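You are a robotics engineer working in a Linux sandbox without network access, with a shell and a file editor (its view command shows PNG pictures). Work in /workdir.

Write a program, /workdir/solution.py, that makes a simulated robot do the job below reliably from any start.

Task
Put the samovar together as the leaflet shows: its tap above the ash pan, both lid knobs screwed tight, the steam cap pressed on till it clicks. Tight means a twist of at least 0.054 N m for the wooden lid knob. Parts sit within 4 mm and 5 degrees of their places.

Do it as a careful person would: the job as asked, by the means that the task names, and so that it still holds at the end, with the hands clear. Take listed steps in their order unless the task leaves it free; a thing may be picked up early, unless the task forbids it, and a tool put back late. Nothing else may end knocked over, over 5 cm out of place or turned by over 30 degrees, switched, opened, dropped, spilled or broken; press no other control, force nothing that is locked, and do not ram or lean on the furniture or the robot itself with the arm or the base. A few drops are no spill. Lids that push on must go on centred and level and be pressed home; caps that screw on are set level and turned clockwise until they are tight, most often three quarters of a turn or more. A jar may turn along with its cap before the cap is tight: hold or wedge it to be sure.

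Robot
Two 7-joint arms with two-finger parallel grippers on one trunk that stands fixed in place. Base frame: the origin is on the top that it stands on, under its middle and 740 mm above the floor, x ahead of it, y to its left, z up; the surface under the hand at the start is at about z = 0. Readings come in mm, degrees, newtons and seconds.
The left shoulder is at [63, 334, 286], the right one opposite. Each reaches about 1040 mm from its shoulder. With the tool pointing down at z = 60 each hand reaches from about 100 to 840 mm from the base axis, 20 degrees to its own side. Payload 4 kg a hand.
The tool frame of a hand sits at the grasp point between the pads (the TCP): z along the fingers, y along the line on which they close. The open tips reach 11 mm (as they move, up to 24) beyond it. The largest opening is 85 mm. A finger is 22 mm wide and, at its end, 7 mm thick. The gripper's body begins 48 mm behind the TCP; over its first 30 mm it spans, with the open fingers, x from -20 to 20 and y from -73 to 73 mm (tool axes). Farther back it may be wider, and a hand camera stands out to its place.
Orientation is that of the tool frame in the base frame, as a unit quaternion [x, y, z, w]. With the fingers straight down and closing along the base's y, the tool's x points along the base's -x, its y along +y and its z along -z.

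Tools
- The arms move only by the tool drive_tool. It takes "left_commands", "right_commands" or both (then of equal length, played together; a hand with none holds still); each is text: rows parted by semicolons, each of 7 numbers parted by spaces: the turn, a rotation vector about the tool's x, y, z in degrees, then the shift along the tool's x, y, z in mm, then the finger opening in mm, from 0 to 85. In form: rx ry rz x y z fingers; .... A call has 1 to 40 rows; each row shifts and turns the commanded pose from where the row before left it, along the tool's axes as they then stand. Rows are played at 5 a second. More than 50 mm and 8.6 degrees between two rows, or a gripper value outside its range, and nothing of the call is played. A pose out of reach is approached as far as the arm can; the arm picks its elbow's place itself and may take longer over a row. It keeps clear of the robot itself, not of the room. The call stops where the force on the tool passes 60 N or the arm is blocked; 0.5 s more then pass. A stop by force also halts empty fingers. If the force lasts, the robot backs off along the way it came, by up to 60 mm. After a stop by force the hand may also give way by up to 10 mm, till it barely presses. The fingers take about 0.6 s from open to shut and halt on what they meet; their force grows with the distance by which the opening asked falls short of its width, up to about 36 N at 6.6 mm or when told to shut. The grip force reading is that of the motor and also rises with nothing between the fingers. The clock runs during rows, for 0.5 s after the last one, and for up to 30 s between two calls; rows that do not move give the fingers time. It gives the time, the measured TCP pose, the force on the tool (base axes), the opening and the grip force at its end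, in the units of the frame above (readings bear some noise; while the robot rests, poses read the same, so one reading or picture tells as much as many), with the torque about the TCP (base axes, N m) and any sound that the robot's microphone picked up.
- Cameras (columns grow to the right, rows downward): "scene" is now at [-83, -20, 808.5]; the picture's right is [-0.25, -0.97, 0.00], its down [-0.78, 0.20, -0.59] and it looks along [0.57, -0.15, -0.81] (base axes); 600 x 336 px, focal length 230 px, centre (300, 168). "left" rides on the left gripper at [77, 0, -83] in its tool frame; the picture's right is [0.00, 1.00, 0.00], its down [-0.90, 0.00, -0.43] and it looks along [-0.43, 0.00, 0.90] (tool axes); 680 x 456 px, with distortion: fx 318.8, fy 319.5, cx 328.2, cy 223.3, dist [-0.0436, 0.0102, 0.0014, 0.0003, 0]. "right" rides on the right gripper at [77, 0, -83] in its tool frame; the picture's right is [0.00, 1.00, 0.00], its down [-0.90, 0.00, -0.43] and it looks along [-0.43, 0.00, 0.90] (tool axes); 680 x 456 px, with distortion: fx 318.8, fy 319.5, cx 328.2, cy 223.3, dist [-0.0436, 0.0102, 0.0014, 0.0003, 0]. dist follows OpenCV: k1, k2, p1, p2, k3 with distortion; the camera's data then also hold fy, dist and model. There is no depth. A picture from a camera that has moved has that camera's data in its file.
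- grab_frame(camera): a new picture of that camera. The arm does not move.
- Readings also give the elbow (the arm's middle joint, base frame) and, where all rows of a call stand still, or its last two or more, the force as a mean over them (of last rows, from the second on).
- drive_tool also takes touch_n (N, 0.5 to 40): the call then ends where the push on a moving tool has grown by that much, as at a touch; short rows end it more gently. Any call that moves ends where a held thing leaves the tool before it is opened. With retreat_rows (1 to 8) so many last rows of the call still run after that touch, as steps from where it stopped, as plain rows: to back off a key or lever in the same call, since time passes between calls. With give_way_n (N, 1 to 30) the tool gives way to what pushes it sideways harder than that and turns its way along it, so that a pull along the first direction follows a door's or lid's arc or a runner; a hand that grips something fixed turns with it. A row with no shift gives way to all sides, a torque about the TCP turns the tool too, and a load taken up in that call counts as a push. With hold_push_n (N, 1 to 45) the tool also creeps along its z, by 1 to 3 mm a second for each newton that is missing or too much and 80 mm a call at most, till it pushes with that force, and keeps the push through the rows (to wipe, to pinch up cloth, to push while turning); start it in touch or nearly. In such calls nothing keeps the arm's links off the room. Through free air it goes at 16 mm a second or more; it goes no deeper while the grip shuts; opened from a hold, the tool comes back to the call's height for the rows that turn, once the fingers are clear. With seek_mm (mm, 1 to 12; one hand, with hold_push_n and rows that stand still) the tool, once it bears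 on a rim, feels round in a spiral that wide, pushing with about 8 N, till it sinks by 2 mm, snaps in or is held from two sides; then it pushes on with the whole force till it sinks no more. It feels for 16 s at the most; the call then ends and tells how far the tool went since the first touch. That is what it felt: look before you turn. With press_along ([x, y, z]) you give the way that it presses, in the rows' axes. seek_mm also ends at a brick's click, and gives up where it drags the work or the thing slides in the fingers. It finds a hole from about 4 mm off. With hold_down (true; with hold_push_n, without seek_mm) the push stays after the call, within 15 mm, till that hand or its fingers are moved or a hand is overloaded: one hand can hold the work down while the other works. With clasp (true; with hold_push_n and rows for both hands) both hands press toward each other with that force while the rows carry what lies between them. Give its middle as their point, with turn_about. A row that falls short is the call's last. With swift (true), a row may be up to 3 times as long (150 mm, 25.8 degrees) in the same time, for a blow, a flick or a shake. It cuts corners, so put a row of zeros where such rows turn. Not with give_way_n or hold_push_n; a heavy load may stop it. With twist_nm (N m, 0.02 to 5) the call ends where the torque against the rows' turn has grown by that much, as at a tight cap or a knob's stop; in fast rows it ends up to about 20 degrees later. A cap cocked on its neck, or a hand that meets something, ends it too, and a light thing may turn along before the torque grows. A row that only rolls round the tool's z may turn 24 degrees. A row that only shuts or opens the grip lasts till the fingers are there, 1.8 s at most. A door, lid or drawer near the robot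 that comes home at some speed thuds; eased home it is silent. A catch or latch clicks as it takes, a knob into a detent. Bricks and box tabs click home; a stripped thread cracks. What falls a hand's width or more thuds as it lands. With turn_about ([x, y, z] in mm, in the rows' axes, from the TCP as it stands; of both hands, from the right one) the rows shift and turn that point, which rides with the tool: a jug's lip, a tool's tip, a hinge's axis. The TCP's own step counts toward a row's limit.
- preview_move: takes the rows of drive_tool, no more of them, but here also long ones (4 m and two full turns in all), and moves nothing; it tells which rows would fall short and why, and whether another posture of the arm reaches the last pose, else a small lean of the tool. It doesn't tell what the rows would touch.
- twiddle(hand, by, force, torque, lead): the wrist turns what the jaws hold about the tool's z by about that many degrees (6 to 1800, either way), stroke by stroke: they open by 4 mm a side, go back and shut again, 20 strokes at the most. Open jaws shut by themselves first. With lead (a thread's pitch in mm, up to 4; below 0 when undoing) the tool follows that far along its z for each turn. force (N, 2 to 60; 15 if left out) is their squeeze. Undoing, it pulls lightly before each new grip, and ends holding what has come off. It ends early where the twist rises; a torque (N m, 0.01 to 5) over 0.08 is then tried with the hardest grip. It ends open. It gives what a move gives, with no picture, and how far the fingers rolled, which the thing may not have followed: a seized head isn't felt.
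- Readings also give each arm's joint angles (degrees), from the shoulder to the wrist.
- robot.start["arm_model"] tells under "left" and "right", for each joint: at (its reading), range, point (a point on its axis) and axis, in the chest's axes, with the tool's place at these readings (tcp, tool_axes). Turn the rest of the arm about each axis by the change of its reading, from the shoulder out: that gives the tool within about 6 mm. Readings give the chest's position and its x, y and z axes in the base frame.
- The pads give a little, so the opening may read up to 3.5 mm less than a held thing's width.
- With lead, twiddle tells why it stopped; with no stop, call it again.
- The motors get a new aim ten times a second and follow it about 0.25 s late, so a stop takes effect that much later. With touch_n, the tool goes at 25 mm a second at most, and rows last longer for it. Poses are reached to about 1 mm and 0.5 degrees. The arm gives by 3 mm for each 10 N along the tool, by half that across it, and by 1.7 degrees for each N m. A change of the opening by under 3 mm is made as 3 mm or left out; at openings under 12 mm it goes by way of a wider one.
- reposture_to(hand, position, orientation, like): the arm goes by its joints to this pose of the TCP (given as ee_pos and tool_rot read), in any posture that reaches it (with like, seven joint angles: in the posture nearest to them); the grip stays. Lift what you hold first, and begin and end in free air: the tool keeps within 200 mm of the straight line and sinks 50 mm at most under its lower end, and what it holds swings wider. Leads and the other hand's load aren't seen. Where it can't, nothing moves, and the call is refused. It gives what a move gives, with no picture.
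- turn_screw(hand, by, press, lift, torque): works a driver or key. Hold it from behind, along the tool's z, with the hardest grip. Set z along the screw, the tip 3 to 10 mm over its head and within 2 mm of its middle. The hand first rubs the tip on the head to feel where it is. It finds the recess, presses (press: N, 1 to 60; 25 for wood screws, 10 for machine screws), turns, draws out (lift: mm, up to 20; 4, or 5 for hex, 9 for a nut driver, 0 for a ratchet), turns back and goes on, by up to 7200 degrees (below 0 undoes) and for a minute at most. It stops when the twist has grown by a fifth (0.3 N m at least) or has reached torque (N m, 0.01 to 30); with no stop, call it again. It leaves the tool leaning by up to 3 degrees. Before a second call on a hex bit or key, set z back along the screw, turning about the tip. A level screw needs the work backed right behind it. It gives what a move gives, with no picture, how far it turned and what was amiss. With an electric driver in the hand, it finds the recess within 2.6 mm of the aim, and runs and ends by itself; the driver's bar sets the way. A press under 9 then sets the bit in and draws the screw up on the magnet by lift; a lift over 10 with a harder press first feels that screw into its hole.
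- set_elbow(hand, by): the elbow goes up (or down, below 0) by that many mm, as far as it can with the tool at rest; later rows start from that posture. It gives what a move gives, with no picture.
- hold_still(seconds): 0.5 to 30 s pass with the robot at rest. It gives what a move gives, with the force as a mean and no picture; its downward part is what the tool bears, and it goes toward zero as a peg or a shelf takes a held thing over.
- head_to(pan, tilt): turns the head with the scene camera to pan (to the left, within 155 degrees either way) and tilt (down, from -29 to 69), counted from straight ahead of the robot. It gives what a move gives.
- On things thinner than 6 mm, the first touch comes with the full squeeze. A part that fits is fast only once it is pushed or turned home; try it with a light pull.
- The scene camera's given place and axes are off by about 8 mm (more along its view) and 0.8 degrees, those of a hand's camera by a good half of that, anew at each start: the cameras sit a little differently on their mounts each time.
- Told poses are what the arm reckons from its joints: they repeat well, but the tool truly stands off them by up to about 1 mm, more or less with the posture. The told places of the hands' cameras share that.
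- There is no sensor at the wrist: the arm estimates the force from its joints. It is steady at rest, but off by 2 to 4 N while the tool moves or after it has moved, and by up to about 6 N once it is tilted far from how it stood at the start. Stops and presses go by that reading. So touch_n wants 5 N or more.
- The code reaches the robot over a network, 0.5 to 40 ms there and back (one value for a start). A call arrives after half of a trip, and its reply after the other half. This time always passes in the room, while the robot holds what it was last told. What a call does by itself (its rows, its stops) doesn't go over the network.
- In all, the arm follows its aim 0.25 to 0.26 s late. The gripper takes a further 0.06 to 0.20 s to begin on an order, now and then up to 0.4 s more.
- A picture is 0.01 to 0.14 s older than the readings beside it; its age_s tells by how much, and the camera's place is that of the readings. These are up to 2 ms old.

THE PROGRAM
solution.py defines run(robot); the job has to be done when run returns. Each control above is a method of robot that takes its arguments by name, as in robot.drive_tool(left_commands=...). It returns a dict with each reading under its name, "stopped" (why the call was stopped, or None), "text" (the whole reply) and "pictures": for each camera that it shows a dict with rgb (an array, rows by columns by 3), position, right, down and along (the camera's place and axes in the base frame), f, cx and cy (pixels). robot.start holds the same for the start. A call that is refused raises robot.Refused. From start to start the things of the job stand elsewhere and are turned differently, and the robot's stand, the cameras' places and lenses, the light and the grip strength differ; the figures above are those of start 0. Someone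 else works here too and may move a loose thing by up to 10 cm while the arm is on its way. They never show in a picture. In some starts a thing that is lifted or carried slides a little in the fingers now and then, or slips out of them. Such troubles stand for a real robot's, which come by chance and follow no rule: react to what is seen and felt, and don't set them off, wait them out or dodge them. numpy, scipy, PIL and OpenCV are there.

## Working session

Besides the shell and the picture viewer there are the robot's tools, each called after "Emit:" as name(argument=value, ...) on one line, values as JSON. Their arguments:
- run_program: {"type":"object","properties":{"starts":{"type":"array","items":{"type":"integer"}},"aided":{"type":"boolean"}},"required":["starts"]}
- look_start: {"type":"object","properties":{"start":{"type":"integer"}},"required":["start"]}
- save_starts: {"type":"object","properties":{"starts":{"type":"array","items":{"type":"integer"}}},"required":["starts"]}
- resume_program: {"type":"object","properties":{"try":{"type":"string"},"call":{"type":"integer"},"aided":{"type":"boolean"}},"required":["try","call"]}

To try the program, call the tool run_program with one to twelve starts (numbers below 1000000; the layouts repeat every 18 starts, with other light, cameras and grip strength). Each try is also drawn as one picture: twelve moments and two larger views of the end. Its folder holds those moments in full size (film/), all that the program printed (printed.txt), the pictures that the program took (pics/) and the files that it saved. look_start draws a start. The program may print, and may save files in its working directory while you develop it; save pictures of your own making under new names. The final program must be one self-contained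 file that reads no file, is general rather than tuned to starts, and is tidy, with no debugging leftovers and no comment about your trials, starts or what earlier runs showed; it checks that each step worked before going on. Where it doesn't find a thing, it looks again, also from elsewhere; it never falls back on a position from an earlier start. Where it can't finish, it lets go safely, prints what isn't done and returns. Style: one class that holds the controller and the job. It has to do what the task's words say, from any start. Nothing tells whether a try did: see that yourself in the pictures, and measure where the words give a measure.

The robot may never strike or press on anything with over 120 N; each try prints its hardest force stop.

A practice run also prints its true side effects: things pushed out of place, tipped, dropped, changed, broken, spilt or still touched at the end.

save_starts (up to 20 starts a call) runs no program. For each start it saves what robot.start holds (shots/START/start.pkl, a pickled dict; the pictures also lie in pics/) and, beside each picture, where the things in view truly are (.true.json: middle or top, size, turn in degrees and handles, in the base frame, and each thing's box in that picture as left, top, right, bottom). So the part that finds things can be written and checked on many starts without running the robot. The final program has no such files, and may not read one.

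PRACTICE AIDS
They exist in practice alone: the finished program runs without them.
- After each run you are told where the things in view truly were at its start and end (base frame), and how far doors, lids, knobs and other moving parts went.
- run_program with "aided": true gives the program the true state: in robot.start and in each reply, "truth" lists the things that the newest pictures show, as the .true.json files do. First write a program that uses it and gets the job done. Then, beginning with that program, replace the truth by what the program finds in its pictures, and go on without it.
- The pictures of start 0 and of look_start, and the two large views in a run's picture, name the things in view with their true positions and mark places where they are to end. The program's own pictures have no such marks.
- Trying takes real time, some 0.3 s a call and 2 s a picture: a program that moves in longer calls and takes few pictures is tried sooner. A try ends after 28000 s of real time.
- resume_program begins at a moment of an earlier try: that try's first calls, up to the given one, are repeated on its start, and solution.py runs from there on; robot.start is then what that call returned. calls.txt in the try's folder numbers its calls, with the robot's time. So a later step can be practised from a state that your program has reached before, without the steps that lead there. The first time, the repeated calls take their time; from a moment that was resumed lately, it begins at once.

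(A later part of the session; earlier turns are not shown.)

```bash
cd /workdir && sed -n 1,480p src/f_job.py
```

```text
# ---------------------------------------------------------------- the controller and the job

LARGEST_FIRST = ('boiler', 'lid', 'crown', 'foot', 'teapot', 'teapot lid', 'strainer', 'grate', 'flue pipe', 'ash pan',
                 'knob', 'steam cap', 'tap plug')
LANDMARKS = LARGEST_FIRST[:5]
CONVINCING = {**dict.fromkeys(LARGEST_FIRST, 0.44), 'lid': 0.5, 'ash pan': 0.52, 'teapot lid': 0.57, 'knob': 0.57,
              'steam cap': 0.56, 'tap plug': 0.38}
FASTENED = ('steam cap', 'knob')
ANGULAR = {'foot': 3, 'tap plug': 6}
STATIONS = [('left', (500, 120)), ('right', (450, -450)), ('right', (540, -170)), ('right', (500, 80)),
            ('right', (220, -140)), ('left', (540, 330)), ('left', (280, 200)), ('right', (250, -560)),
            ('left', (350, 560))]
PECKS = [np.zeros(2)] + [radius * np.array([np.cos(angle), np.sin(angle)]) for radius, count in ((1.1, 5), (2.2, 7))
                         for angle in np.arange(count) * 4 * np.pi / count]
SLANTS = [(0, 0, 0)] + [tilt * upright((0, 0, 0), yaw)[:3, 0] for tilt in (5, 10) for yaw in range(0, 360, 45)]
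CARRY_HEIGHT = 25
SET_DOWN = 55 * UP
STROKE, KNOB_TORQUE = 60, 0.075
ALLOWED = 0.85
ATTEMPTS = 12


class Setback(Exception):
    """Something went wrong that another attempt may mend."""


class DeadEnd(Exception):
    """The job cannot be finished."""


class SamovarAssembler:
    def __init__(self, robot):
        self.robot, self.state = robot, robot.start
        self.opening = dict.fromkeys(HANDS, 85.0)
        self.aim = {hand: self.tool(hand) for hand in HANDS}
        self.mounts = {hand: Record(change=np.zeros(6), known=False) for hand in HANDS}
        self.parts = {name: Record(name=name, kind=kind, body=body_of(kind), marks=marks_of(kind), pose=None, home=None,
                                   lost=True, seated=name == 'foot', joined=False, level=0.0, decoys=[], tried=[])
                      for name, kind in [('foot', 'foot')] + [(step.name, step.kind) for step in STEPS]}
        for step in STEPS:
            self.parts[step.name].level = self.parts[step.base].level + step.seat[2]
        self.foot = self.parts['foot']
        self.undone = [step.name for step in STEPS]
        self.leaflet = np.zeros((0, 3))
        self.overview = []
        self.held = None
        self.started = self.front_known = self.snapped = False

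    # ------------------------------------------------------------ moving

    def tool(self, hand):
        pose = frame(self.state[hand + '_ee_pos'])
        pose[:3, :3] = Rotation.from_quat(self.state[hand + '_tool_rot']).as_matrix()
        return pose

    def drive(self, hand, steps, **options):
        """Play steps, each a pose relative to the one before; tells whether the call was stopped."""
        rows = [' '.join('%.3f' % v for v in [*turn_of(s), *s[:3, 3], self.opening[hand]]) for s in steps]
        self.state = self.robot.drive_tool(**{hand + '_commands': ';'.join(rows)}, **options)
        aims = list(accumulate([self.aim[hand], *steps], np.matmul))
        tool, stopped = self.tool(hand), self.state['stopped']
        if stopped and "row's line" in stopped:
            line = unit((aims[-1] - aims[0])[:3, 3])
            nearest = min(aims, key=partial(distance, tool))
            self.aim[hand] = moved(nearest, line * ((tool - nearest)[:3, 3] @ line))
        else:
            self.aim[hand] = tool if stopped or distance(aims[-1], tool) > 3 else aims[-1]
        for sound in re.findall(r'\b(snap|click|pop)\b', ' '.join(re.findall(r'heard:(.*)', self.state['text']))):
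            self.snapped = sound != 'pop'
        return stopped

    def glide(self, hand, goal, pace=25.0, **options):
        """Move straight to a pose nearby, by so many mm a row; tells whether the call was stopped."""
        change = inverse(self.aim[hand]) @ goal
        shift, turn = change[:3, 3], turn_of(change)
        count = int(np.clip(np.ceil(max(np.linalg.norm(shift) / pace, np.linalg.norm(turn) / 8.4) - 0.01), 0, 39))
        poses = [frame(shift * share, turn * share) for share in np.linspace(0, 1, count + 1)]
        return self.drive(hand, [inverse(a) @ b for a, b in zip(poses, poses[1:])] + [np.eye(4)], **options)

    def jaws(self, hand, opening):
        self.opening[hand] = opening
        self.drive(hand, [np.eye(4)])
        return self.state[hand + '_width']

    def roll(self, hand, angle):
        """Turn the last joint by an angle."""
        count = min(int(abs(angle) // 8.4) + 1, 39)
        if self.drive(hand, [frame(turn=UP * angle * SENSE[hand][6] / count)] * count + [np.eye(4)]):
            raise Setback('the wrist was stopped')

    def known(self, *ignored):
        """The separate parts whose places are known, but for the one in hand."""
        return [part for part in self.parts.values() if not part.lost and not part.joined
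                and not any(part is other for other in (*ignored, self.held and self.held.part))]

    def obstacles(self, *ignored):
        """A search tree of points on the things around, and on the robot's posts."""
        posts = [lathe([(0, 0), (radius, 0), (radius, height), (0, height)], (x, y, 0)).rows[::12, :3] for
                 x, y, radius, height in ((0, 0, 45, 130), (-110, 0, 30, 800), (60, 330, 55, 220), (60, -330, 55, 220))]
        return cKDTree(np.vstack([self.leaflet, *posts, *[carry(p.pose, p.body.skin) for p in self.known(*ignored)]]))

    def hand_points(self, hand, pose):
        """Points on the hand and on its load."""
        points = hand_body(round(self.state[hand + '_width'])).rough
        if self.held and self.held.hand == hand:
            points = np.vstack([points, carry(self.held.pose, self.held.part.body.rough)])
        return carry(pose, points)

    def room_at(self, hand, angles, obstacles):
        """How much room the arm, its hand and their load have at these angles, up to 40 mm."""
        pose, links = arm_at(hand, angles)
        points = self.hand_points(hand, pose)
        return min(40, points[:, 2].min() - 8, obstacles.query(points, distance_upper_bound=40)[0].min(),
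                   obstacles.query(links[4:], distance_upper_bound=105)[0].min() - 65)

    def first_free(self, hand, poses, room):
        """The first of the poses that is within reach and leaves that much room, or None."""
        obstacles = self.obstacles()
        for pose in poses:
            angles, margin = joint_angles(hand, pose)
            if margin > 4 and self.room_at(hand, angles, obstacles) >= room:
                return pose
        return None

    def way_to(self, hand, goal, rises=(7, 7), least=8):
        """Postures that lead to a pose, by way of as few higher ones as the things around allow; None if none do."""
        here, (there, margin) = np.array(self.state[hand + '_joint angles']), joint_angles(hand, goal)
        if margin < 1:
            return None
        obstacles = self.obstacles()
        ample = min(28, 0.7 * self.room_at(hand, here, obstacles), 0.7 * self.room_at(hand, there, obstacles))
        ups, downs = higher_postures(hand, here), higher_postures(hand, there)

        @lru_cache(maxsize=None)
        def is_clear(a, b, needed):
            return all(self.room_at(hand, angles, obstacles) >= needed for angles in postures_between(a, b))

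        ways = [[*ups[:up + 1:max(up * direct, 1)], *between, *downs[down::-max(down * direct, 1)]]
                for up, down in sorted(product(*map(range, rises)), key=sum) for direct in (1, 0)
                for between in wrist_first_or_last(ups[up], downs[down])]
        return next((way for needed in (ample, min(ample, least)) for way in ways
                     if all(is_clear(a, b, needed) for a, b in zip(way, way[1:]))), None)

    def follow(self, hand, way, goal):
        for before, angles in zip(way, way[1:]):
            if before[:6] == angles[:6]:
                self.roll(hand, angles[6] - before[6])
            else:
                self.reposture(hand, goal if angles is way[-1] else arm_at(hand, angles)[0], angles)
            self.feel_load()

    def travel(self, hand, goal):
        way = self.way_to(hand, goal)
        if way is None:
            raise Setback('there is no clear way')
        self.follow(hand, way, goal)
        self.glide(hand, goal)

    def carry_low(self, hand, goal):
        """Take the load towards a high goal for as far as it can go just over the table, where it can't fall far."""
        back = (self.aim[hand] - goal)[:3, 3]
        for rises, share in product((0, 1), (0, 0.12, 0.24, 0.36, 0.48, 0.6, 0.72)):
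            stop = moved(goal, back * [share, share, 1] + 60 * rises * UP)
            useful = np.linalg.norm(back[:2]) * (1 - share) > 50 and stop[2, 3] < goal[2, 3] - 30
            if useful and self.first_free(hand, [raised(stop, 20)], 40) is not None:
                way = self.way_to(hand, stop, (rises + 1, 1), 15)
                if way:
                    return self.follow(hand, way, stop)

    def reposture(self, hand, pose, angles, halvings=2):
        """Go to a posture by the joints; in halves, where the whole swing is refused."""
        try:
            self.state = self.robot.reposture_to(hand=hand, position=pose[:3, 3].tolist(), like=list(angles),
                                                 orientation=Rotation.from_matrix(pose[:3, :3]).as_quat().tolist())
        except self.robot.Refused:
            if not halvings:
                raise
            halfway = (np.add(self.state[hand + '_joint angles'], angles) / 2).tolist()
            self.reposture(hand, arm_at(hand, halfway)[0], halfway, halvings - 1)
            return self.reposture(hand, pose, angles, halvings - 1)
        self.aim[hand] = self.tool(hand) if self.state['stopped'] else pose
        if self.state['stopped']:
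            self.feel_load()
            raise Setback('the arm was stopped')

    def park(self, hand):
        goal = pointing_down((300, 540 * np.sign(SHOULDER[hand][1]), 380), 180)
        if distance(self.tool(hand), goal) > 20:
            self.travel(hand, goal)

    def rise_to(self, height):
        for hand in HANDS:
            poses = [arm_at(hand, angles)[0] for angles in higher_postures(hand, self.state[hand + '_joint angles'])]
            if poses[0][2, 3] < height - 5:
                self.glide(hand, next((pose for pose in poses if pose[2, 3] > height - 5), poses[-1]))

    def make_way_for(self, hand):
        self.park(HANDS[hand == HANDS[0]])

    # ------------------------------------------------------------ seeing

    def look(self, hand):
        change, tool = self.mounts[hand].change, self.tool(hand)
        picture = {**self.robot.grab_frame(camera=hand)['pictures'][hand], 'position': carry(tool, CAMERA)}
        view = make_view(picture, frame(change[:3], change[3:]))
        view.hand, view.tool = hand, tool
        view.screens = [(hand_body(round(self.state[hand + '_width'])), tool)]
        view.free = free_pixels(view)
        if self.held and self.held.hand == hand:
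            self.see_load(view)
            view.screens.append((self.held.part.body, self.held.part.pose))
        return view

    def look_all_round(self, hand, spot):
        """Four views from high over a spot, with the wrist turned on between them."""
        self.make_way_for(hand)
        rolls = np.array([-135, -45, 45, 135]) * (1 if self.state[hand + '_joint angles'][6] < 0 else -1)
        inward = unit(SHOULDER[hand][:2] - spot)
        choices = (joint_angles(hand, pointing_down((*(spot + inward * nearer), height), 180))
                   for nearer in range(0, 600, 40) for height in (max(335, self.stack_top() + 65), 335))
        obstacles = self.obstacles()
        angles = next((angles for angles, margin in choices if margin > 8 and
                       all(self.room_at(hand, [*angles[:6], roll], obstacles) >= 35 for roll in rolls)), None)
        if angles is None:
            return []
        self.opening[hand] = 85
        self.travel(hand, arm_at(hand, [*angles[:6], rolls[0]])[0])
        views = [self.look(hand)]
        for turn in np.diff(rolls):
            self.roll(hand, turn)
            views.append(self.look(hand))
        return views

    def look_at(self, hand, point, away, sides, lean):
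        """Slanting views of a point, from at least so far away and from about these bearings."""
        views = []
        for side in sides:
            choices = product((0, 20, -20, 40, -40), (0, 40, 95), (lean, lean + 10, lean - 15))
            pose = self.first_free(hand, (looking_at(point, away + more, side + 180 + turn, slant)
                                          for turn, more, slant in choices), 30)
            if pose is not None:
                self.travel(hand, pose)
                views.append(self.look(hand))
        return views

    def look_from(self, hand, part, sides, lean):
        """Slanting views of a part from close by."""
        top = carry(part.pose, part.body.rough)[:, 2].max()
        point = np.r_[part.pose[:2, 3], max(top - 25, (top + part.pose[2, 3]) / 2)]
        return self.look_at(hand, point, 175 + 0.4 * np.ptp(part.body.rough[:, 0]), sides, lean)

    def scenery(self, *ignored):
        return [(part.body, part.pose) for part in self.known(*ignored)]

    def measure(self, part, views, leeway, reach):
        """Fit a part's pose to the views, within a reach of where it is thought to be and however it may be turned."""
        others, spans = self.scenery(part), dict(x=(reach, 1.5), y=(reach, 1.5))
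        pose = likeliest(views, part.body, part.pose, spans, others)
        if part.marks:
            pose = likeliest(views, part.marks, pose, dict(yaw=(40, 1)), [*others, (part.body, pose)])
        found = fit([track(part.body, pose, leeway)], views, others, FINE)
        if part.kind in ANGULAR:
            pose = likeliest(views, part.body, part.pose, dict(spans, yaw=(42, ANGULAR[part.kind])), others)
            spun = fit([track(part.body, pose, leeway)], views, others, FINE)
            found = spun if spun.score > found.score + 0.1 * part.seated else found
        found.sure = found.score > (0.6 if part.seated and part.kind in FASTENED else 0.8) * CONVINCING[part.kind]
        return found

    def place(self, part, pose):
        """Note a part's new pose, and move what sits on it along."""
        for step in STEPS:
            rider = self.parts[step.name]
            if step.base == part.name and rider.seated:
                self.place(rider, pose @ inverse(part.pose) @ rider.pose)
        part.pose = pose

    def note_seated(self, part, pose):
        self.place(part, upright((*pose[:2, 3], part.level), yaw_of(pose)))

    def calibrate(self, hand, views):
        """Find how the camera sits on the hand, from views of the larger parts from several sides."""
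        mount, views = self.mounts[hand], [view for view in views if view.hand == hand]
        parts = [part for part in self.known() if part.kind in LANDMARKS]
        if not views:
            return
        things = ([(part.body, part.pose) for part in parts]
                  or [(body_of(kind), rough_place(views, kind)) for kind in ('lid', 'crown')])
        tracks = [track(body, pose, STANDING * (0.4 if parts else 1.5)) for body, pose in things]
        fit(tracks, views, scales=(() if mount.known else (18, 8, 4)) + FINE, mount=mount)
        mount.known = max(thing.score for thing in tracks) > 0.5
        if not mount.known:
            mount.change = np.zeros(6)
            for view in views:
                view.pose = view.told

    def search(self, parts, views):
        """Look for these parts all over the table; once the work has begun, they may lie anywhere and anyhow."""
        for part in parts:
            part.lost = True
        views = [view for view in views if self.mounts[view.hand].known]
        if not views:
            return
        area = area_under(views)
        level = lru_cache(maxsize=20)(partial(level_edges, views, area))
        for part in sorted(parts, key=lambda part: LARGEST_FIRST.index(part.kind)):
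            others, fits = self.scenery(), []
            taken = cKDTree(np.vstack([carry(pose, body.skin)[:, :2] for body, pose in others] + [(9e3, 9e3)]))
            floors = [part.level] if part.seated else [BOARD, 0] if self.started else [BOARD]
            for rest, floor in product(rests_of(part.kind) if self.started and not part.seated else [STANDS], floors):
                points = carry(resting(part.kind, rest), part.body.rough)
                clear = (spot for spot, match in peaks(*outline_map(level, part.kind, floor, rest), area, floor, 25)
                         if match > 0.1 and np.mean(taken.query(carry(spot, points)[:, :2])[0] < 3) < 0.2
                         and misses_at(part, spot) < 2)
                for spot in islice(clear, 4):
                    near = [view for view in views if np.linalg.norm((view.pose - spot)[:2, 3]) < 330]
                    fits.append(settle(near, part.kind, rest, spot, others))
            best = max(fits, key=lambda found: found.score * min(found.seen, 50), default=None)
            if best and best.score > CONVINCING[part.kind] and best.seen > 40:
                part.pose, part.lost = best.pose, False

    def examine(self, part):
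        """Look at a part that was found again from close by, to tell just how it rests."""
        spot = middle_of(part)
        hand, others, fits = self.nearest_hand(spot), self.scenery(part), []
        side = bearing(spot, SHOULDER[hand])
        self.make_way_for(hand)
        views = self.look_from(hand, part, (side - 65, side + 65), -15)
        for rest, floor in product(rests_of(part.kind), (BOARD, 0)):
            lying = resting(part.kind, rest)
            for yaw in range(0, 360, 30) if rest.tilt % 180 or part.kind in YAWS else [yaw_of(part.pose)]:
                base, spans = upright((*spot, floor), yaw), dict(x=(6, 2), y=(6, 2), yaw=(15, 7.5))
                base = likeliest(views, part.body, base @ lying, spans, others, base) @ inverse(lying)
                fits.append(settle(views, part.kind, rest, base, others))
        level = max(fits, key=lambda found: found.score)
        askew = fit([track(part.body, level.pose, ASKEW, frame(carry(level.pose, part.body.rough.mean(0))))],
                    views, others, (3, 3, 2, 2, 1.5, 1.5, 1, 1, 0.8))
        best = askew if askew.score > 1.08 * level.score else level
        if best.score > 0.8 * CONVINCING[part.kind]:
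            part.pose = best.pose
        elif views:
            part.decoys.append(spot)
            part.lost = True
        return best

    def tour(self, stations):
        """Look from one station after another, and tell after each what has been seen so far."""
        self.overview = []
        for hand, spot in stations:
            self.overview += self.look_all_round(hand, np.array(spot))
            yield self.overview

    def survey(self):
        """Find the parts, how the cameras sit on the hands, and where the leaflet stands."""
        self.rise_to(335)
        for views in islice(self.tour(STATIONS), 3, None):
            for kinds in (LANDMARKS, LARGEST_FIRST):
                for hand in HANDS:
                    self.calibrate(hand, views)
                self.search([part for part in self.parts.values() if part.kind in kinds], views)
            if not len(self.leaflet):
                self.leaflet = leaflet_face([view for view in views if self.mounts[view.hand].known])
            if not any(part.lost for part in self.parts.values()):
                break
        if not any(mount.known for mount in self.mounts.values()):
            raise DeadEnd('the kit cannot be found')
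        self.started = True

    def find_again(self, part):
        """Search for a part that is not where it was, from over that place first."""
        stations = [*STATIONS[1:], STATIONS[0]]
        if part.pose is not None:
            spot = part.pose[:2, 3]
            hand = self.nearest_hand(spot)
            stations[:0] = [(hand, spot + nearer * unit(SHOULDER[hand][:2] - spot)) for nearer in (0, 130)]
        for views in self.tour(stations):
            for _ in range(3):
                self.search([part], views[-16:])
                if part.lost:
                    break
                if not part.seated:
                    self.examine(part)
                if not part.lost:
                    return
        raise DeadEnd('the %s cannot be found' % part.name)

    def find_samovar_again(self):
        """Find the samovar after it was moved, by the topmost of its larger parts."""
        stack = [part for part in self.parts.values() if part.seated]
        anchor = [part for part in stack if part.kind in LANDMARKS][-1]
        before = anchor.pose
        self.rise_to(self.stack_top() + 65)
        for part in stack:
            part.lost = True
        self.find_again(anchor)
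        for part in stack:
            part.lost = False
        self.front_known = len(stack) > 1
        if self.front_known:
            shift, anchor.pose = (anchor.pose - before)[:3, 3], before
            self.place(self.foot, moved(self.foot.pose, shift))
            self.review()

    def review(self):
        """Measure anew, from two sides, where the samovar stands and how its parts face."""
        boiler, spot = self.parts['boiler'], self.foot.pose[:2, 3]
        hand, front = self.nearest_hand(spot), yaw_of(self.foot.pose) - 90
        self.make_way_for(hand)
        views = self.look_at(hand, np.r_[spot, 120 if boiler.seated else 50], 280, (front - 55, front + 55), -18)
        found = self.measure(boiler, views, LOOSELY_SEATED, 30) if boiler.seated else None
        reach = 6 if found and found.sure else 21
        if found and found.sure:
            self.place(self.foot, moved(self.foot.pose, (found.pose - boiler.pose)[:3, 3] * [1, 1, 0]))
        for part in self.stack():
            if part.kind in ('foot', 'boiler', 'tap plug', 'lid'):
                found = self.measure(part, views, ON_ITS_LEVEL, reach if part is self.foot else 3)
                if found.sure:
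                    self.note_seated(part, found.pose)
                elif part is self.foot:
                    self.lose(part, 'the samovar has been moved')

    def lose(self, part, reason):
        """Give up a part's place; if it is built in, that goes for the whole samovar."""
        (self.foot if part.seated else part).lost = True
        raise Setback(reason)

    def miss(self, part):
        """Lose a part that is not at its place, and distrust what looks like it there."""
        if not part.seated:
            part.decoys.append(middle_of(part))
        self.lose(part, 'it is not where it was')

    def nearest_hand(self, spot):
        hands = [hand for hand in HANDS if self.mounts[hand].known]
        return min(hands, key=lambda hand: np.linalg.norm(SHOULDER[hand][:2] - spot))

    def sides_of_foot(self):
        return [turned_by(self.foot.pose, turn) for turn in range(0, 360, 90)]

    def find_front(self):
        """Turn the foot's frame so that its front is the wall with the recess for the ash pan."""
        hand = self.nearest_hand(self.foot.pose[:2, 3])
        self.make_way_for(hand)

        def contrast(side, views):
            values = [value for view in views if (value := recess_contrast(view, side)) is not None]
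            return np.median(values) if values else 0.1 - 0.02 * side[0, 1]

        seen = []
        for side in sorted(self.sides_of_foot(), key=lambda side: -contrast(side, self.overview)):
            self.foot.pose = side
            views = self.look_from(hand, self.foot, [yaw_of(side) - 90], -28)
            found = self.measure(self.foot, views, ON_ITS_LEVEL, 4.5)
            if views and not found.sure:
                self.lose(self.foot, 'the foot has been moved')
            seen.append((contrast(found.pose, views), found.pose))
            if seen[-1][0] > 0.22:
                break
        self.foot.pose, self.front_known = max(seen, key=lambda pair: pair[0])[1], True

    # ------------------------------------------------------------ choosing grips

    def stack(self):
        return [part for part in self.known() if part.seated]

    def stack_top(self):
        return max(part.level + part.body.rows[:, 2].max() for part in self.parts.values() if part.seated)

    def goal_of(self, step):
        base = self.parts[step.base].pose
        return upright(carry(upright(base[:3, 3], yaw_of(base)), step.seat), yaw_of(self.foot.pose))

    def option(self, hand, pose, opening, obstacles, lead, floor):
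        """How awkward it is to reach the pose from a lead away (infinite if it can't be), and the wrist's angle."""
        if tilt_of(pose) < 105 or carry(pose, finger_tips(opening))[:, 2].min() < floor + 0.5:
            return np.inf, 0
        (angles, margin), (higher, higher_margin) = joint_angles(hand, pose), joint_angles(hand, moved(pose, lead))
        margin = min(margin, higher_margin)
        if margin < 4 or np.abs(angles - higher).max() > 60:
```

```bash
cd /workdir && sed -n 481,985p src/f_job.py | head -260
```

```text
            return np.inf, 0
        skin = hand_body(round(opening)).skin[::3]
        points = carry(pose, skin)
        room = min(15, points[skin[:, 2] < -40, 2].min() - floor - 4,
                   obstacles.query(arm_at(hand, angles)[1][4:])[0].min() - 75,
                   *[obstacles.query(points + shift, distance_upper_bound=15)[0].min()
                     for shift in (0, 20 * UP, 40 * UP, lead)])
        return (np.inf if room < 2.5 else 40 / room + 40 / min(margin, 25)), angles[6]

    def plan(self, step, start, goal, lead):
        """The hand, the grip and the turns of start and goal with which a part is best moved; None if there is none."""
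        part, best = self.parts[step.name], Record(cost=np.inf)
        obstacles, floors = self.obstacles(part), [floor_under(step.kind, pose) for pose in (start, goal)]
        wrist_range = 120 if step.kind == 'knob' and goal[2, 3] > 100 else 180
        for grip, hand in product(sorted(step.grips, key=lambda grip: grip.cost), HANDS):
            basic = grip.cost + 4 * (self.tool(hand)[1, 3] * np.sign(SHOULDER[hand][1]) > 500)
            if basic + 8.5 >= best.cost or not self.mounts[hand].known:
                continue
            picks = []
            for turn in step.alike:
                pose, above = turned_by(start, turn) @ grip.pose, approach(step, grip, turned_by(start, turn))
                cost, wrist = self.option(hand, pose, grip.opening, obstacles, above, floors[0])
                repeats = sum(np.abs((pose - tried) / [0.1, 0.1, 0.1, 8]).max() < 1 for tried in part.tried)
                picks.append((turn, cost + 3 * repeats, wrist))
            drops = [(spin, *self.option(hand, turned_by(goal, spin) @ grip.pose, grip.release, obstacles, lead,
                                         floors[1]))
                     for spin in step.spins if min(pick[1] for pick in picks) < np.inf]
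            for (turn, taking, first), (spin, placing, second) in product(picks, drops):
                rolling = abs(first - self.state[hand + '_joint angles'][6]) + abs(second - first) + abs(second) / 2
                cost = basic + taking + placing + rolling / 150
                if cost < best.cost and abs(second) < wrist_range:
                    best = Record(cost=cost, step=step, hand=hand, grip=grip, turn=turn, spin=spin)
        return best if best.cost < np.inf else None

    def way_of(self, step):
        return self.goal_of(step)[:3, :3] @ step.way

    def lead_of(self, step):
        """From a part's seat to where it hovers clear of the samovar."""
        back = self.way_of(step) * (step.depth + 5) * (step.way[2] == 0)
        return UP * (self.stack_top() + 22 - self.parts[step.name].level) - back

    # ------------------------------------------------------------ taking

    def reach_for(self, plan):
        """Go over the part, make sure of its place, and bring the open fingers to either side of it."""
        part, hand, grip = self.parts[plan.step.name], plan.hand, plan.grip
        part.pose = turned_by(part.pose, plan.turn)
        above = approach(plan.step, grip, part.pose)
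        self.make_way_for(hand)
        self.opening[hand] = grip.opening
        part.tried.append(part.pose @ grip.pose)
        self.travel(hand, moved(part.pose @ grip.pose, above))
        found = self.measure(part, [self.look(hand)], ON_ITS_LEVEL, 12)
        if not found.sure:
            self.miss(part)
        change = inverse(part.pose) @ found.pose
        self.place(part, found.pose)
        if np.linalg.norm(change[:3, 3]) > 6 or abs(yaw_of(change)) > 15:
            raise Setback('it stands a little differently than was thought')
        self.glide(hand, moved(part.pose @ grip.pose, above - 15 * unit(above)), 6)
        if self.glide(hand, part.pose @ grip.pose, 5, touch_n=8):
            raise Setback('the fingers met something')

    def take(self, plan):
        """Grip the part, and note how it sits in the fingers."""
        part, step, hand, grip = self.parts[plan.step.name], plan.step, plan.hand, plan.grip
        self.reach_for(plan)
        width = self.jaws(hand, 0)
        view = self.look(hand)
        found = fit([track(part.body, part.pose, [1, 2, 0.2, 1, 0.3, 3], view.tool)], [view], self.scenery(part), FINE)
        if abs(width - grip.width) > 2.5 or found.score < 0.2:
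            self.jaws(hand, grip.opening)
            if width < grip.width - 5:
                self.miss(part)
            raise Setback('the grip is not as it should be')
        in_hand = inverse(view.tool) @ found.pose
        self.held = Record(part=part, step=step, hand=hand, grip=grip, width=width, seen=True,
                           pose=grip.bias @ in_hand, shown=in_hand)
        shown = self.follow_load(view, (-3, 3), 0)
        self.held.shown, self.held.score = inverse(view.tool) @ shown.pose, shown.score
        if carry(found.pose, part.body.rough)[:, 2].min() < BOARD + 6:
            part.home = found.pose

    def feel_load(self):
        held = self.held
        if held and self.state[held.hand + '_width'] < min(held.width - 2, held.width / 2):
            self.let_go()
            self.lose(held.part, 'it slipped out of the fingers')

    def follow_load(self, view, slides, swing, aside=0):
        """Fit the load to a view where it was and where it may have slid or swung to, and keep the likelier fit."""
        held, others = self.held, self.scenery()
        body, before, pinch = held.part.body, view.tool @ held.shown, view.tool @ held.grip.pinch
        spans = dict(x=(aside, 1.5), z=(np.ptp(slides) / 2, 1), pitch=(swing, 1.5))
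        start = likeliest([view], body, moved(before, pinch[:3, 2] * np.mean(slides)), spans, others, pinch)
        stayed, slid = (fit([track(body, pose, SLIDING, pinch)], [view], others, FINE) for pose in (before, start))
        return slid if (slid.score - stayed.score - 0.03) * min(slid.seen, stayed.seen) > 2 else stayed

    def see_load(self, view):
        """Keep up with a part that has slid or swung in the fingers."""
        self.feel_load()
        held = self.held
        found = self.follow_load(view, (-8, held.step.slack), 27, 6)
        shown = inverse(view.tool) @ found.pose
        change = shown @ inverse(held.shown)
        at_pinch = inverse(held.grip.pinch) @ change @ held.grip.pinch
        if found.score > 0.72 * held.score and (np.linalg.norm(at_pinch[:3, 3]) > 1.5 or tilt_of(at_pinch) > 2.2):
            held.pose, held.shown = change @ held.pose, shown
        held.part.pose, held.seen = view.tool @ held.pose, found.score > 0.5 * held.score
        return found

    def lift(self):
        """Raise the load clear, drawing it out of its recess first if it is in one."""
        hand, step = self.held.hand, self.held.step
        pose, way = self.tool(hand) @ self.held.pose, self.way_of(step)
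        left, bottom = distance(pose, self.goal_of(step)), carry(pose, self.held.part.body.rough)[:, 2].min()
        if way[2] == 0 and left < step.depth:
            self.glide(hand, moved(self.aim[hand], -way * (step.depth + 5 - left)), 4)
        height = BOARD + CARRY_HEIGHT - bottom if bottom < BOARD + 6 else max(35, 12 - step.depth * way[2])
        self.glide(hand, raised(self.aim[hand], height), 8)
        self.feel_load()

    # ------------------------------------------------------------ placing

    def seat_of(self, step, spin):
        """The part's pose when it has been set on its base."""
        return raised(turned_by(self.goal_of(step), spin), step.proud)

    def bring(self, step, spin):
        """Carry the load to just before its seat, making sure of its base from two sides on the way."""
        held, hand, base = self.held, self.held.hand, self.parts[step.base]
        over_seat = moved(turned_by(self.goal_of(step), spin), self.lead_of(step))
        hover = over_seat @ inverse(held.pose)
        across = unit(hover[:3, 1] * [1, 1, 0])
        off_centre = held.pose[1, 3] if abs(held.pose[1, 3]) > 30 else (self.tool(hand) - hover)[:3, 3] @ across
        across *= np.copysign(55 + 0.55 * np.ptp(held.part.body.rough[:, 0]), off_centre)
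        aside = self.first_free(hand, (moved(hover, across * share + UP * more)
                                       for share in (1, 0.7, -1, -0.7) for more in (0, 40, 80)), 15)
        self.carry_low(hand, hover if aside is None else aside)
        self.travel(hand, hover if aside is None else aside)
        views = [self.look(hand)]
        if self.glide(hand, over_seat @ inverse(held.pose), 20):
            raise Setback('the load met something')
        views.append(self.look(hand))
        found = self.measure(base, views, ON_ITS_LEVEL, 6)
        if not found.sure:
            self.lose(base, 'the samovar has been moved')
        self.note_seated(base, found.pose)
        if tilt_of(held.part.pose) > 15 or not held.seen:
            raise Setback('it has turned in the fingers')
        back = UP * (step.way[2] == 0) - self.way_of(step) * (step.depth + 5 - step.proud)
        front = moved(self.seat_of(step, spin), back) @ inverse(held.pose)
        if self.aim[hand][2, 3] > front[2, 3] + 30:
            self.glide(hand, raised(front, 20), 10)
        if self.glide(hand, front, 5, touch_n=8):
            raise Setback('the load met something')

    def insert(self, step, spin):
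        """Feel the load into its place and tell how much way is left; on a rim, try again where the rim pushed it."""
        held, hand, level = self.held, self.held.hand, step.way[2] == 0
        seat, way, depth = self.seat_of(step, spin), self.way_of(step), step.depth - step.proud
        sides = np.array([np.cross(way, UP), UP / 2] if level else np.eye(3)[:2])
        lag = ((self.aim[hand] - self.tool(hand)) @ held.pose)[:3, 3]
        lag -= way * (lag @ way)
        pecks, pushed = list(PECKS), np.zeros(2)
        while pecks:
            self.look(hand)
            end = moved(seat, pecks.pop(0) @ sides + lag + 0.9 * UP * level) @ inverse(held.pose)
            self.glide(hand, moved(end, -way * (depth + 2.5)), 4)
            self.glide(hand, moved(end, way * step.beyond), 2 if level else 1.5, touch_n=step.push)
            pushed += sides @ (((self.tool(hand) - self.aim[hand]) @ held.pose)[:3, 3] + lag)
            self.look(hand)
            short = (seat - held.part.pose)[:3, 3] @ way
            if short < -3.5:
                raise Setback('nothing bears it')
            if short < step.short and tilt_of(inverse(seat) @ held.part.pose) < 6:
                return short
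            self.glide(hand, moved(self.aim[hand], -way * (depth + 5 - short)), 4)
            pecks.sort(key=lambda offset: round(np.linalg.norm(offset - 1.5 * pushed), 1))
        raise Setback('it does not go in')

    def let_go(self):
        held, self.held = self.held, None
        self.place(held.part, self.tool(held.hand) @ held.pose)
        self.jaws(held.hand, held.grip.release)

    def withdraw(self, hand):
        """Draw the open fingers off along their length, then rise clear of the things around."""
        self.glide(hand, self.aim[hand] @ frame(-30 * UP), 8)
        near = [carry(part.pose, part.body.rough)[:, 2].max() for part in self.known()
                if np.linalg.norm((part.pose - self.aim[hand])[:2, 3]) < 110]
        self.glide(hand, raised(self.aim[hand], max(max(near, default=0) + 55 - self.aim[hand][2, 3], 15)), 15)

    def set_down(self, spot):
        """Put the load on a free spot; just so, unless it has swung too far in the fingers for that."""
        held, hand, pose = self.held, self.held.hand, spot
        if self.first_free(hand, [raised(pose, CARRY_HEIGHT) @ inverse(held.pose)], 5) is None:
            pose = spot @ held.grip.pose @ held.pose
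            pose = raised(pose, floor_under(held.part.kind, spot) - carry(pose, held.part.body.rough)[:, 2].min())
        self.travel(hand, raised(pose, CARRY_HEIGHT) @ inverse(held.pose))
        self.look(hand)
        if not self.glide(hand, raised(pose, 9) @ inverse(held.pose), 4, touch_n=8):
            self.glide(hand, raised(pose, -5) @ inverse(held.pose), 1.5, touch_n=5)
        self.feel_load()
        self.let_go()
        held.part.pose = spot
        self.withdraw(hand)

    # ------------------------------------------------------------ fastening

    def screw_tight(self, hand):
        """Turn the knob between the fingers clockwise, a stroke at a time, until it resists twice running.

        A light squeeze drags the lid round least; a firmer one is used if the knob should long have been tight.
        """
        middle, stops = self.aim[hand], 0
        for count in range(48):
            if self.glide(hand, turned_by(raised(middle, -min(0.135 * count, 3.2)), -STROKE / 2)):
                raise Setback('the fingers met something')
            self.state = self.robot.twiddle(hand=hand, by=STROKE, force=6 if count < 28 else 15, torque=KNOB_TORQUE,
                                            lead=1.0)
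            self.aim[hand] = self.tool(hand)
            stops = stops + 1 if self.state['stopped'] else 0
            if stops == 2:
                self.glide(hand, raised(middle, -3))
                return
        raise Setback('it does not get tight')

    def press_home(self, hand, part):
        """Press the cap with the shut finger tips, ever harder, until it snaps on."""
        tips = part.pose[:3, 3] + UP * (np.ptp(part.body.rows[:, 2]) + finger_reach(0))
        pose = pointing_down(tips, heading_of(self.aim[hand]))
        self.glide(hand, self.aim[hand] @ frame(-25 * UP), 8)
        self.jaws(hand, 0)
        self.glide(hand, raised(pose, 9), 4)
        for force in (16, 28, 40, 40):
            self.glide(hand, raised(pose, 2), 4)
            self.glide(hand, raised(pose, -19), 1, touch_n=force)
            if self.snapped:
                return
        raise Setback('it does not click')

    # ------------------------------------------------------------ the job

    def twist(self, step, pose):
        """How far a part is turned against the foot, as far as it can be turned and that shows."""
        if step.alike is ALL_ROUND or step.way[2] == 0:
            return 0
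        return wrap(yaw_of(pose) - yaw_of(self.foot.pose), 360 / len(step.alike))

    def misfit(self, step, pose):
        """How far a part stands off its seat, as a share of what is allowed; a twist is mended on the spot."""
        off = inverse(self.goal_of(step)) @ pose
        return max(np.linalg.norm(off[:3, 3] / ((7, 7, 2.5) if step.proud else 4)), tilt_of(off) / 5)

    def inspect(self, step, views):
        """Find a part on or about its seat, level or askew, from two more sides."""
        part, fits = self.parts[step.name], []
        hand = self.nearest_hand(part.pose[:2, 3])
```

```bash
cd /workdir && sed -n 741,985p src/f_job.py
```

```text
        side = yaw_of(self.foot.pose) - 90
        self.make_way_for(hand)
        self.note_seated(part, part.pose)
        views, level = views + self.look_from(hand, part, (side - 70, side + 70), -15), part.pose
        for slant in SLANTS:
            pace = 2.5 if fits else 1.5
            spans = dict(x=(12.5, pace), y=(12.5, pace), z=(10, pace))
            part.pose = likeliest(views, part.body, moved(level, 2 * UP, slant), spans, self.scenery(part))
            fits.append(self.measure(part, views, LOOSELY_SEATED, 1.5))
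            if fits[0].sure and self.misfit(step, fits[0].pose) < 0.6:
                break
        return max(fits, key=lambda found: found.score * (1.08 if found is fits[0] else 1))

    def confirm(self, step, views):
        """Check that the part sits as it should; where that is in doubt, look at the whole samovar and then at it."""
        part = self.parts[step.name]
        part.pose = upright(self.goal_of(step)[:3, 3], yaw_of(part.pose))
        found = self.measure(part, views, SEATED, 1.5 + step.proud)
        if not found.sure or self.misfit(step, found.pose) > 0.6 or abs(self.twist(step, found.pose)) > 5:
            self.review()
            found = self.inspect(step, views)
        part.pose, part.seated = found.pose, found.sure and self.misfit(step, found.pose) < ALLOWED
        if not found.sure:
            self.lose(part, 'it is not on its seat')
        if not part.seated:
            raise Setback('it does not sit right')
        self.note_seated(part, found.pose)

    def join(self, step):
        """Count what is fastened to a part as pieces of it from now on."""
        base, self.parts[step.name].joined = self.parts[step.base], True
        shapes = SHAPES[base.kind]() + [placed(shape.rows, shape.inside, frame(other.seat)) for other in STEPS
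                                        if self.parts[other.name].joined for shape in SHAPES[other.kind]()]
        base.body, base.marks = solid(shapes), solid(shapes[1:])

    def free_spots(self, part):
        """Places on the boards that larger parts have left."""
        spots = [upright(other.home[:3, 3], yaw_of(part.pose) * (tilt_of(part.pose) < 45)) for other in self.stack()
                 if other.home is not None and np.ptp(other.body.rough[:, 0]) > 60]
        obstacles = self.obstacles(part)
        return [spot for spot in spots if obstacles.query(carry(spot, part.body.rough))[0].min() > 20]

    def move_to(self, spot, plan):
        self.take(plan)
        self.lift()
        self.set_down(turned_by(spot, plan.spin))

    def pass_on(self, step):
        """Move a part to a free spot from which one hand can bring it to its seat."""
        part, goal = self.parts[step.name], self.goal_of(step)
        for spot in self.free_spots(part):
            plan = self.plan(step, spot, goal, self.lead_of(step)) and self.plan(step, part.pose, spot, SET_DOWN)
            if plan:
                self.move_to(spot, plan)
                return self.plan(step, part.pose, goal, self.lead_of(step))
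        return None

    def lay_down(self, step, spots):
        """Lay a fallen part on one of the spots so that it can be stood up from there; tells whether that could be."""
        part = self.parts[step.name]
        rest, tipping = rest_at(part.kind, part.pose), [Rest(0, tilt) for tilt in TIPPING.get(part.kind, ())]
        rests = [then for then in rests_of(part.kind)[1:2] + tipping if then.tilt < rest.tilt + 5 and then != rest]
        for then, spot, turn in product([*rests, rest], spots, (0, 60, -60, 120, -120)):
            inward = bearing(spot[:2, 3], SHOULDER[self.nearest_hand(spot[:2, 3])])
            lying = upright(spot[:3, 3], inward + turn) @ resting(part.kind, then)
            plan = self.plan(salvage(step, part.pose, lying), part.pose, raised(lying, 2), SET_DOWN)
            if plan and (not 45 < then.tilt < 105 or self.plan_standing(step, lying, spot)):
                self.move_to(lying, plan)
                return True
        return False

    def plan_standing(self, step, pose, spot):
        return self.plan(salvage(step, pose, spot), pose, raised(spot, 4), SET_DOWN)

    def stand_up(self, step):
        """Stand a fallen or hemmed-in part on a free spot; if no grip allows that, get it a step nearer to that."""
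        part = self.parts[step.name]
        spots = self.free_spots(part)
        for spot in spots:
            plan = self.plan_standing(step, part.pose, spot)
            if plan:
                return self.move_to(spot, plan)
        if not self.lay_down(step, spots):
            raise DeadEnd('the %s is where no hand can take it' % step.name)
        self.examine(part)
        self.locate(step)

    def assemble(self, step):
        """Bring a part to its seat, or go on from there if it is on it already, and fasten it.

        Gives a view of it afterwards, unless it had to drop the last of its way.
        """
        part, goal = self.parts[step.name], self.goal_of(step)
        plan = self.plan(step, part.pose, goal, self.lead_of(step)) or self.pass_on(step)
        if plan is None:
            self.stand_up(step)
            raise Setback('it had to be moved aside first')
        hand, short = plan.hand, 0
        if step.proud and np.linalg.norm((part.pose - goal)[:3, 3] / (11, 11, step.proud + 2.5)) < 1:
            grip = turned_by(upright(part.pose[:3, 3], yaw_of(goal)), plan.spin) @ plan.grip.pose
            self.make_way_for(hand)
            self.opening[hand] = plan.grip.release
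            self.travel(hand, raised(grip, 60))
            self.glide(hand, grip, 5, touch_n=8)
        else:
            self.take(plan)
            self.lift()
            self.bring(step, plan.spin)
            self.snapped = False
            short = self.insert(step, plan.spin)
            self.let_go()
        if step.kind == 'knob':
            self.screw_tight(hand)
        elif step.kind == 'steam cap':
            self.press_home(hand, part)
        self.withdraw(hand)
        return [self.look(hand)] if short < 3.3 else []

    def put_on(self, step):
        """Do a step of the leaflet, from wherever its part is, and check it; one that fell into place is only felt."""
        part, views = self.parts[step.name], []
        if not part.seated:
            self.locate(step)
            for _ in range(4):
                if rest_at(part.kind, part.pose) != STANDS:
                    self.stand_up(step)
            if step.proud or self.misfit(step, part.pose) > ALLOWED:
                views = self.assemble(step)
            else:
                self.turn_back(step)
            part.seated = True
        self.confirm(step, views)
        if step.proud:
            self.join(step)

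    def is_crooked(self, step):
        """Whether a seated part is turned by more than can be told for its size, or let pass for the boiler."""
        part = self.parts[step.name]
        limit = 3 if step.nudges else 2 if np.ptp(part.body.rough[:, 0]) > 100 else 3.5
        return part.seated and abs(self.twist(step, part.pose)) > limit

    def turn_about(self, hand, axis, angle):
        count, axis = int(np.clip(abs(angle), 2, 39)), inverse(self.aim[hand]) @ axis
        self.drive(hand, [turned_by(axis, angle / count) @ inverse(axis)] * count + [np.eye(4)])

    def turn_back(self, step):
        """Turn a seated part on the spot until it faces as it should; tells whether a hand could get at it."""
        part = self.parts[step.name]
        goal = turned_by(part.pose, -self.twist(step, part.pose))
        plan = self.plan(varied(step, grips=step.nudges or step.grips, alike=(0,), spins=(0,)), part.pose, goal, 40 * UP)
        if plan is None:
            return False
        if step.nudges:
            self.reach_for(plan)
            twist, gap = self.twist(step, part.pose), (self.state[plan.hand + '_width'] - plan.grip.width) / 2
            play = np.copysign(np.degrees(gap / np.linalg.norm(plan.grip.pose[:2, 3])), twist)
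            self.turn_about(plan.hand, part.pose, -twist - play)
            self.place(part, turned_by(part.pose, -twist))
            self.turn_about(plan.hand, part.pose, play)
        else:
            self.take(plan)
            try:
                self.turn_about(plan.hand, part.pose, -self.twist(step, part.pose))
            finally:
                self.let_go()
        self.withdraw(plan.hand)
        return True

    def square_up(self):
        """Turn back whatever has been dragged round, from the bottom up, until a new look finds nothing more."""
        for _ in range(4):
            self.review()
            if not sum(self.turn_back(step) for step in STEPS if self.is_crooked(step)):
                return

    def recover(self):
        """After a setback: put a load back and get clear."""
        self.feel_load()
        if self.held:
            self.lift()
            self.set_down(self.held.part.home)
        for hand in HANDS:
            if self.room_at(hand, self.state[hand + '_joint angles'], self.obstacles()) < 35:
                self.withdraw(hand)

    def locate(self, step):
        """Find the step's part if it is lost: on its seat if it was last near that, else anywhere."""
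        part, goal = self.parts[step.name], self.goal_of(step)
        near = part.pose is not None and np.linalg.norm((part.pose - goal)[:2, 3]) < 30 + step.depth
        if part.lost and near and not misses_at(part, goal):
            part.pose = upright(goal[:3, 3], yaw_of(part.pose))
            found = self.inspect(step, [])
            part.pose, part.lost = found.pose, not found.sure
        if part.lost:
            self.find_again(part)

    def persist(self, name, action):
        """Try an action until it is done, each time knowing where the samovar stands."""
        for attempt in range(ATTEMPTS):
            try:
                if attempt:
                    self.recover()
                if self.foot.lost:
                    self.find_samovar_again()
                if not self.front_known:
                    self.find_front()
                return action()
            except (Setback, self.robot.Refused) as setback:
                print('Setback with the %s: %s.' % (name, setback))
        self.recover()
        raise DeadEnd('too many setbacks with the %s' % name)

    def build(self):
        self.survey()
        for step in STEPS:
            self.persist(step.name, partial(self.put_on, step))
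            self.undone.remove(step.name)
            if step.name in ('right knob', STEPS[-1].name) or self.is_crooked(step):
                with suppress(DeadEnd):
                    self.persist('alignment', self.square_up)

    def finish(self):
        """Leave nothing in the hands and take them out of the way."""
        if self.held:
            hand = self.held.hand
            self.glide(hand, raised(self.aim[hand], -(self.tool(hand) @ self.held.pose)[2, 3] - 5), 5, touch_n=6)
            self.let_go()
            self.withdraw(hand)
        for hand in HANDS:
            self.park(hand)

    def run(self):
        for stage in (self.build, self.finish):
            try:
                stage()
            except (DeadEnd, Setback, self.robot.Refused) as reason:
                print('Stopped: %s.' % reason)
        faults = ['the %s is not on' % name for name in self.undone]
        faults += ['the %s is turned' % step.name for step in STEPS
                   if step.name not in self.undone and abs(self.twist(step, self.parts[step.name].pose)) > 5]
        print('Not done: %s.' % ', '.join(faults) if faults else 'The samovar is assembled.')


def run(robot):
    SamovarAssembler(robot).run()
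```

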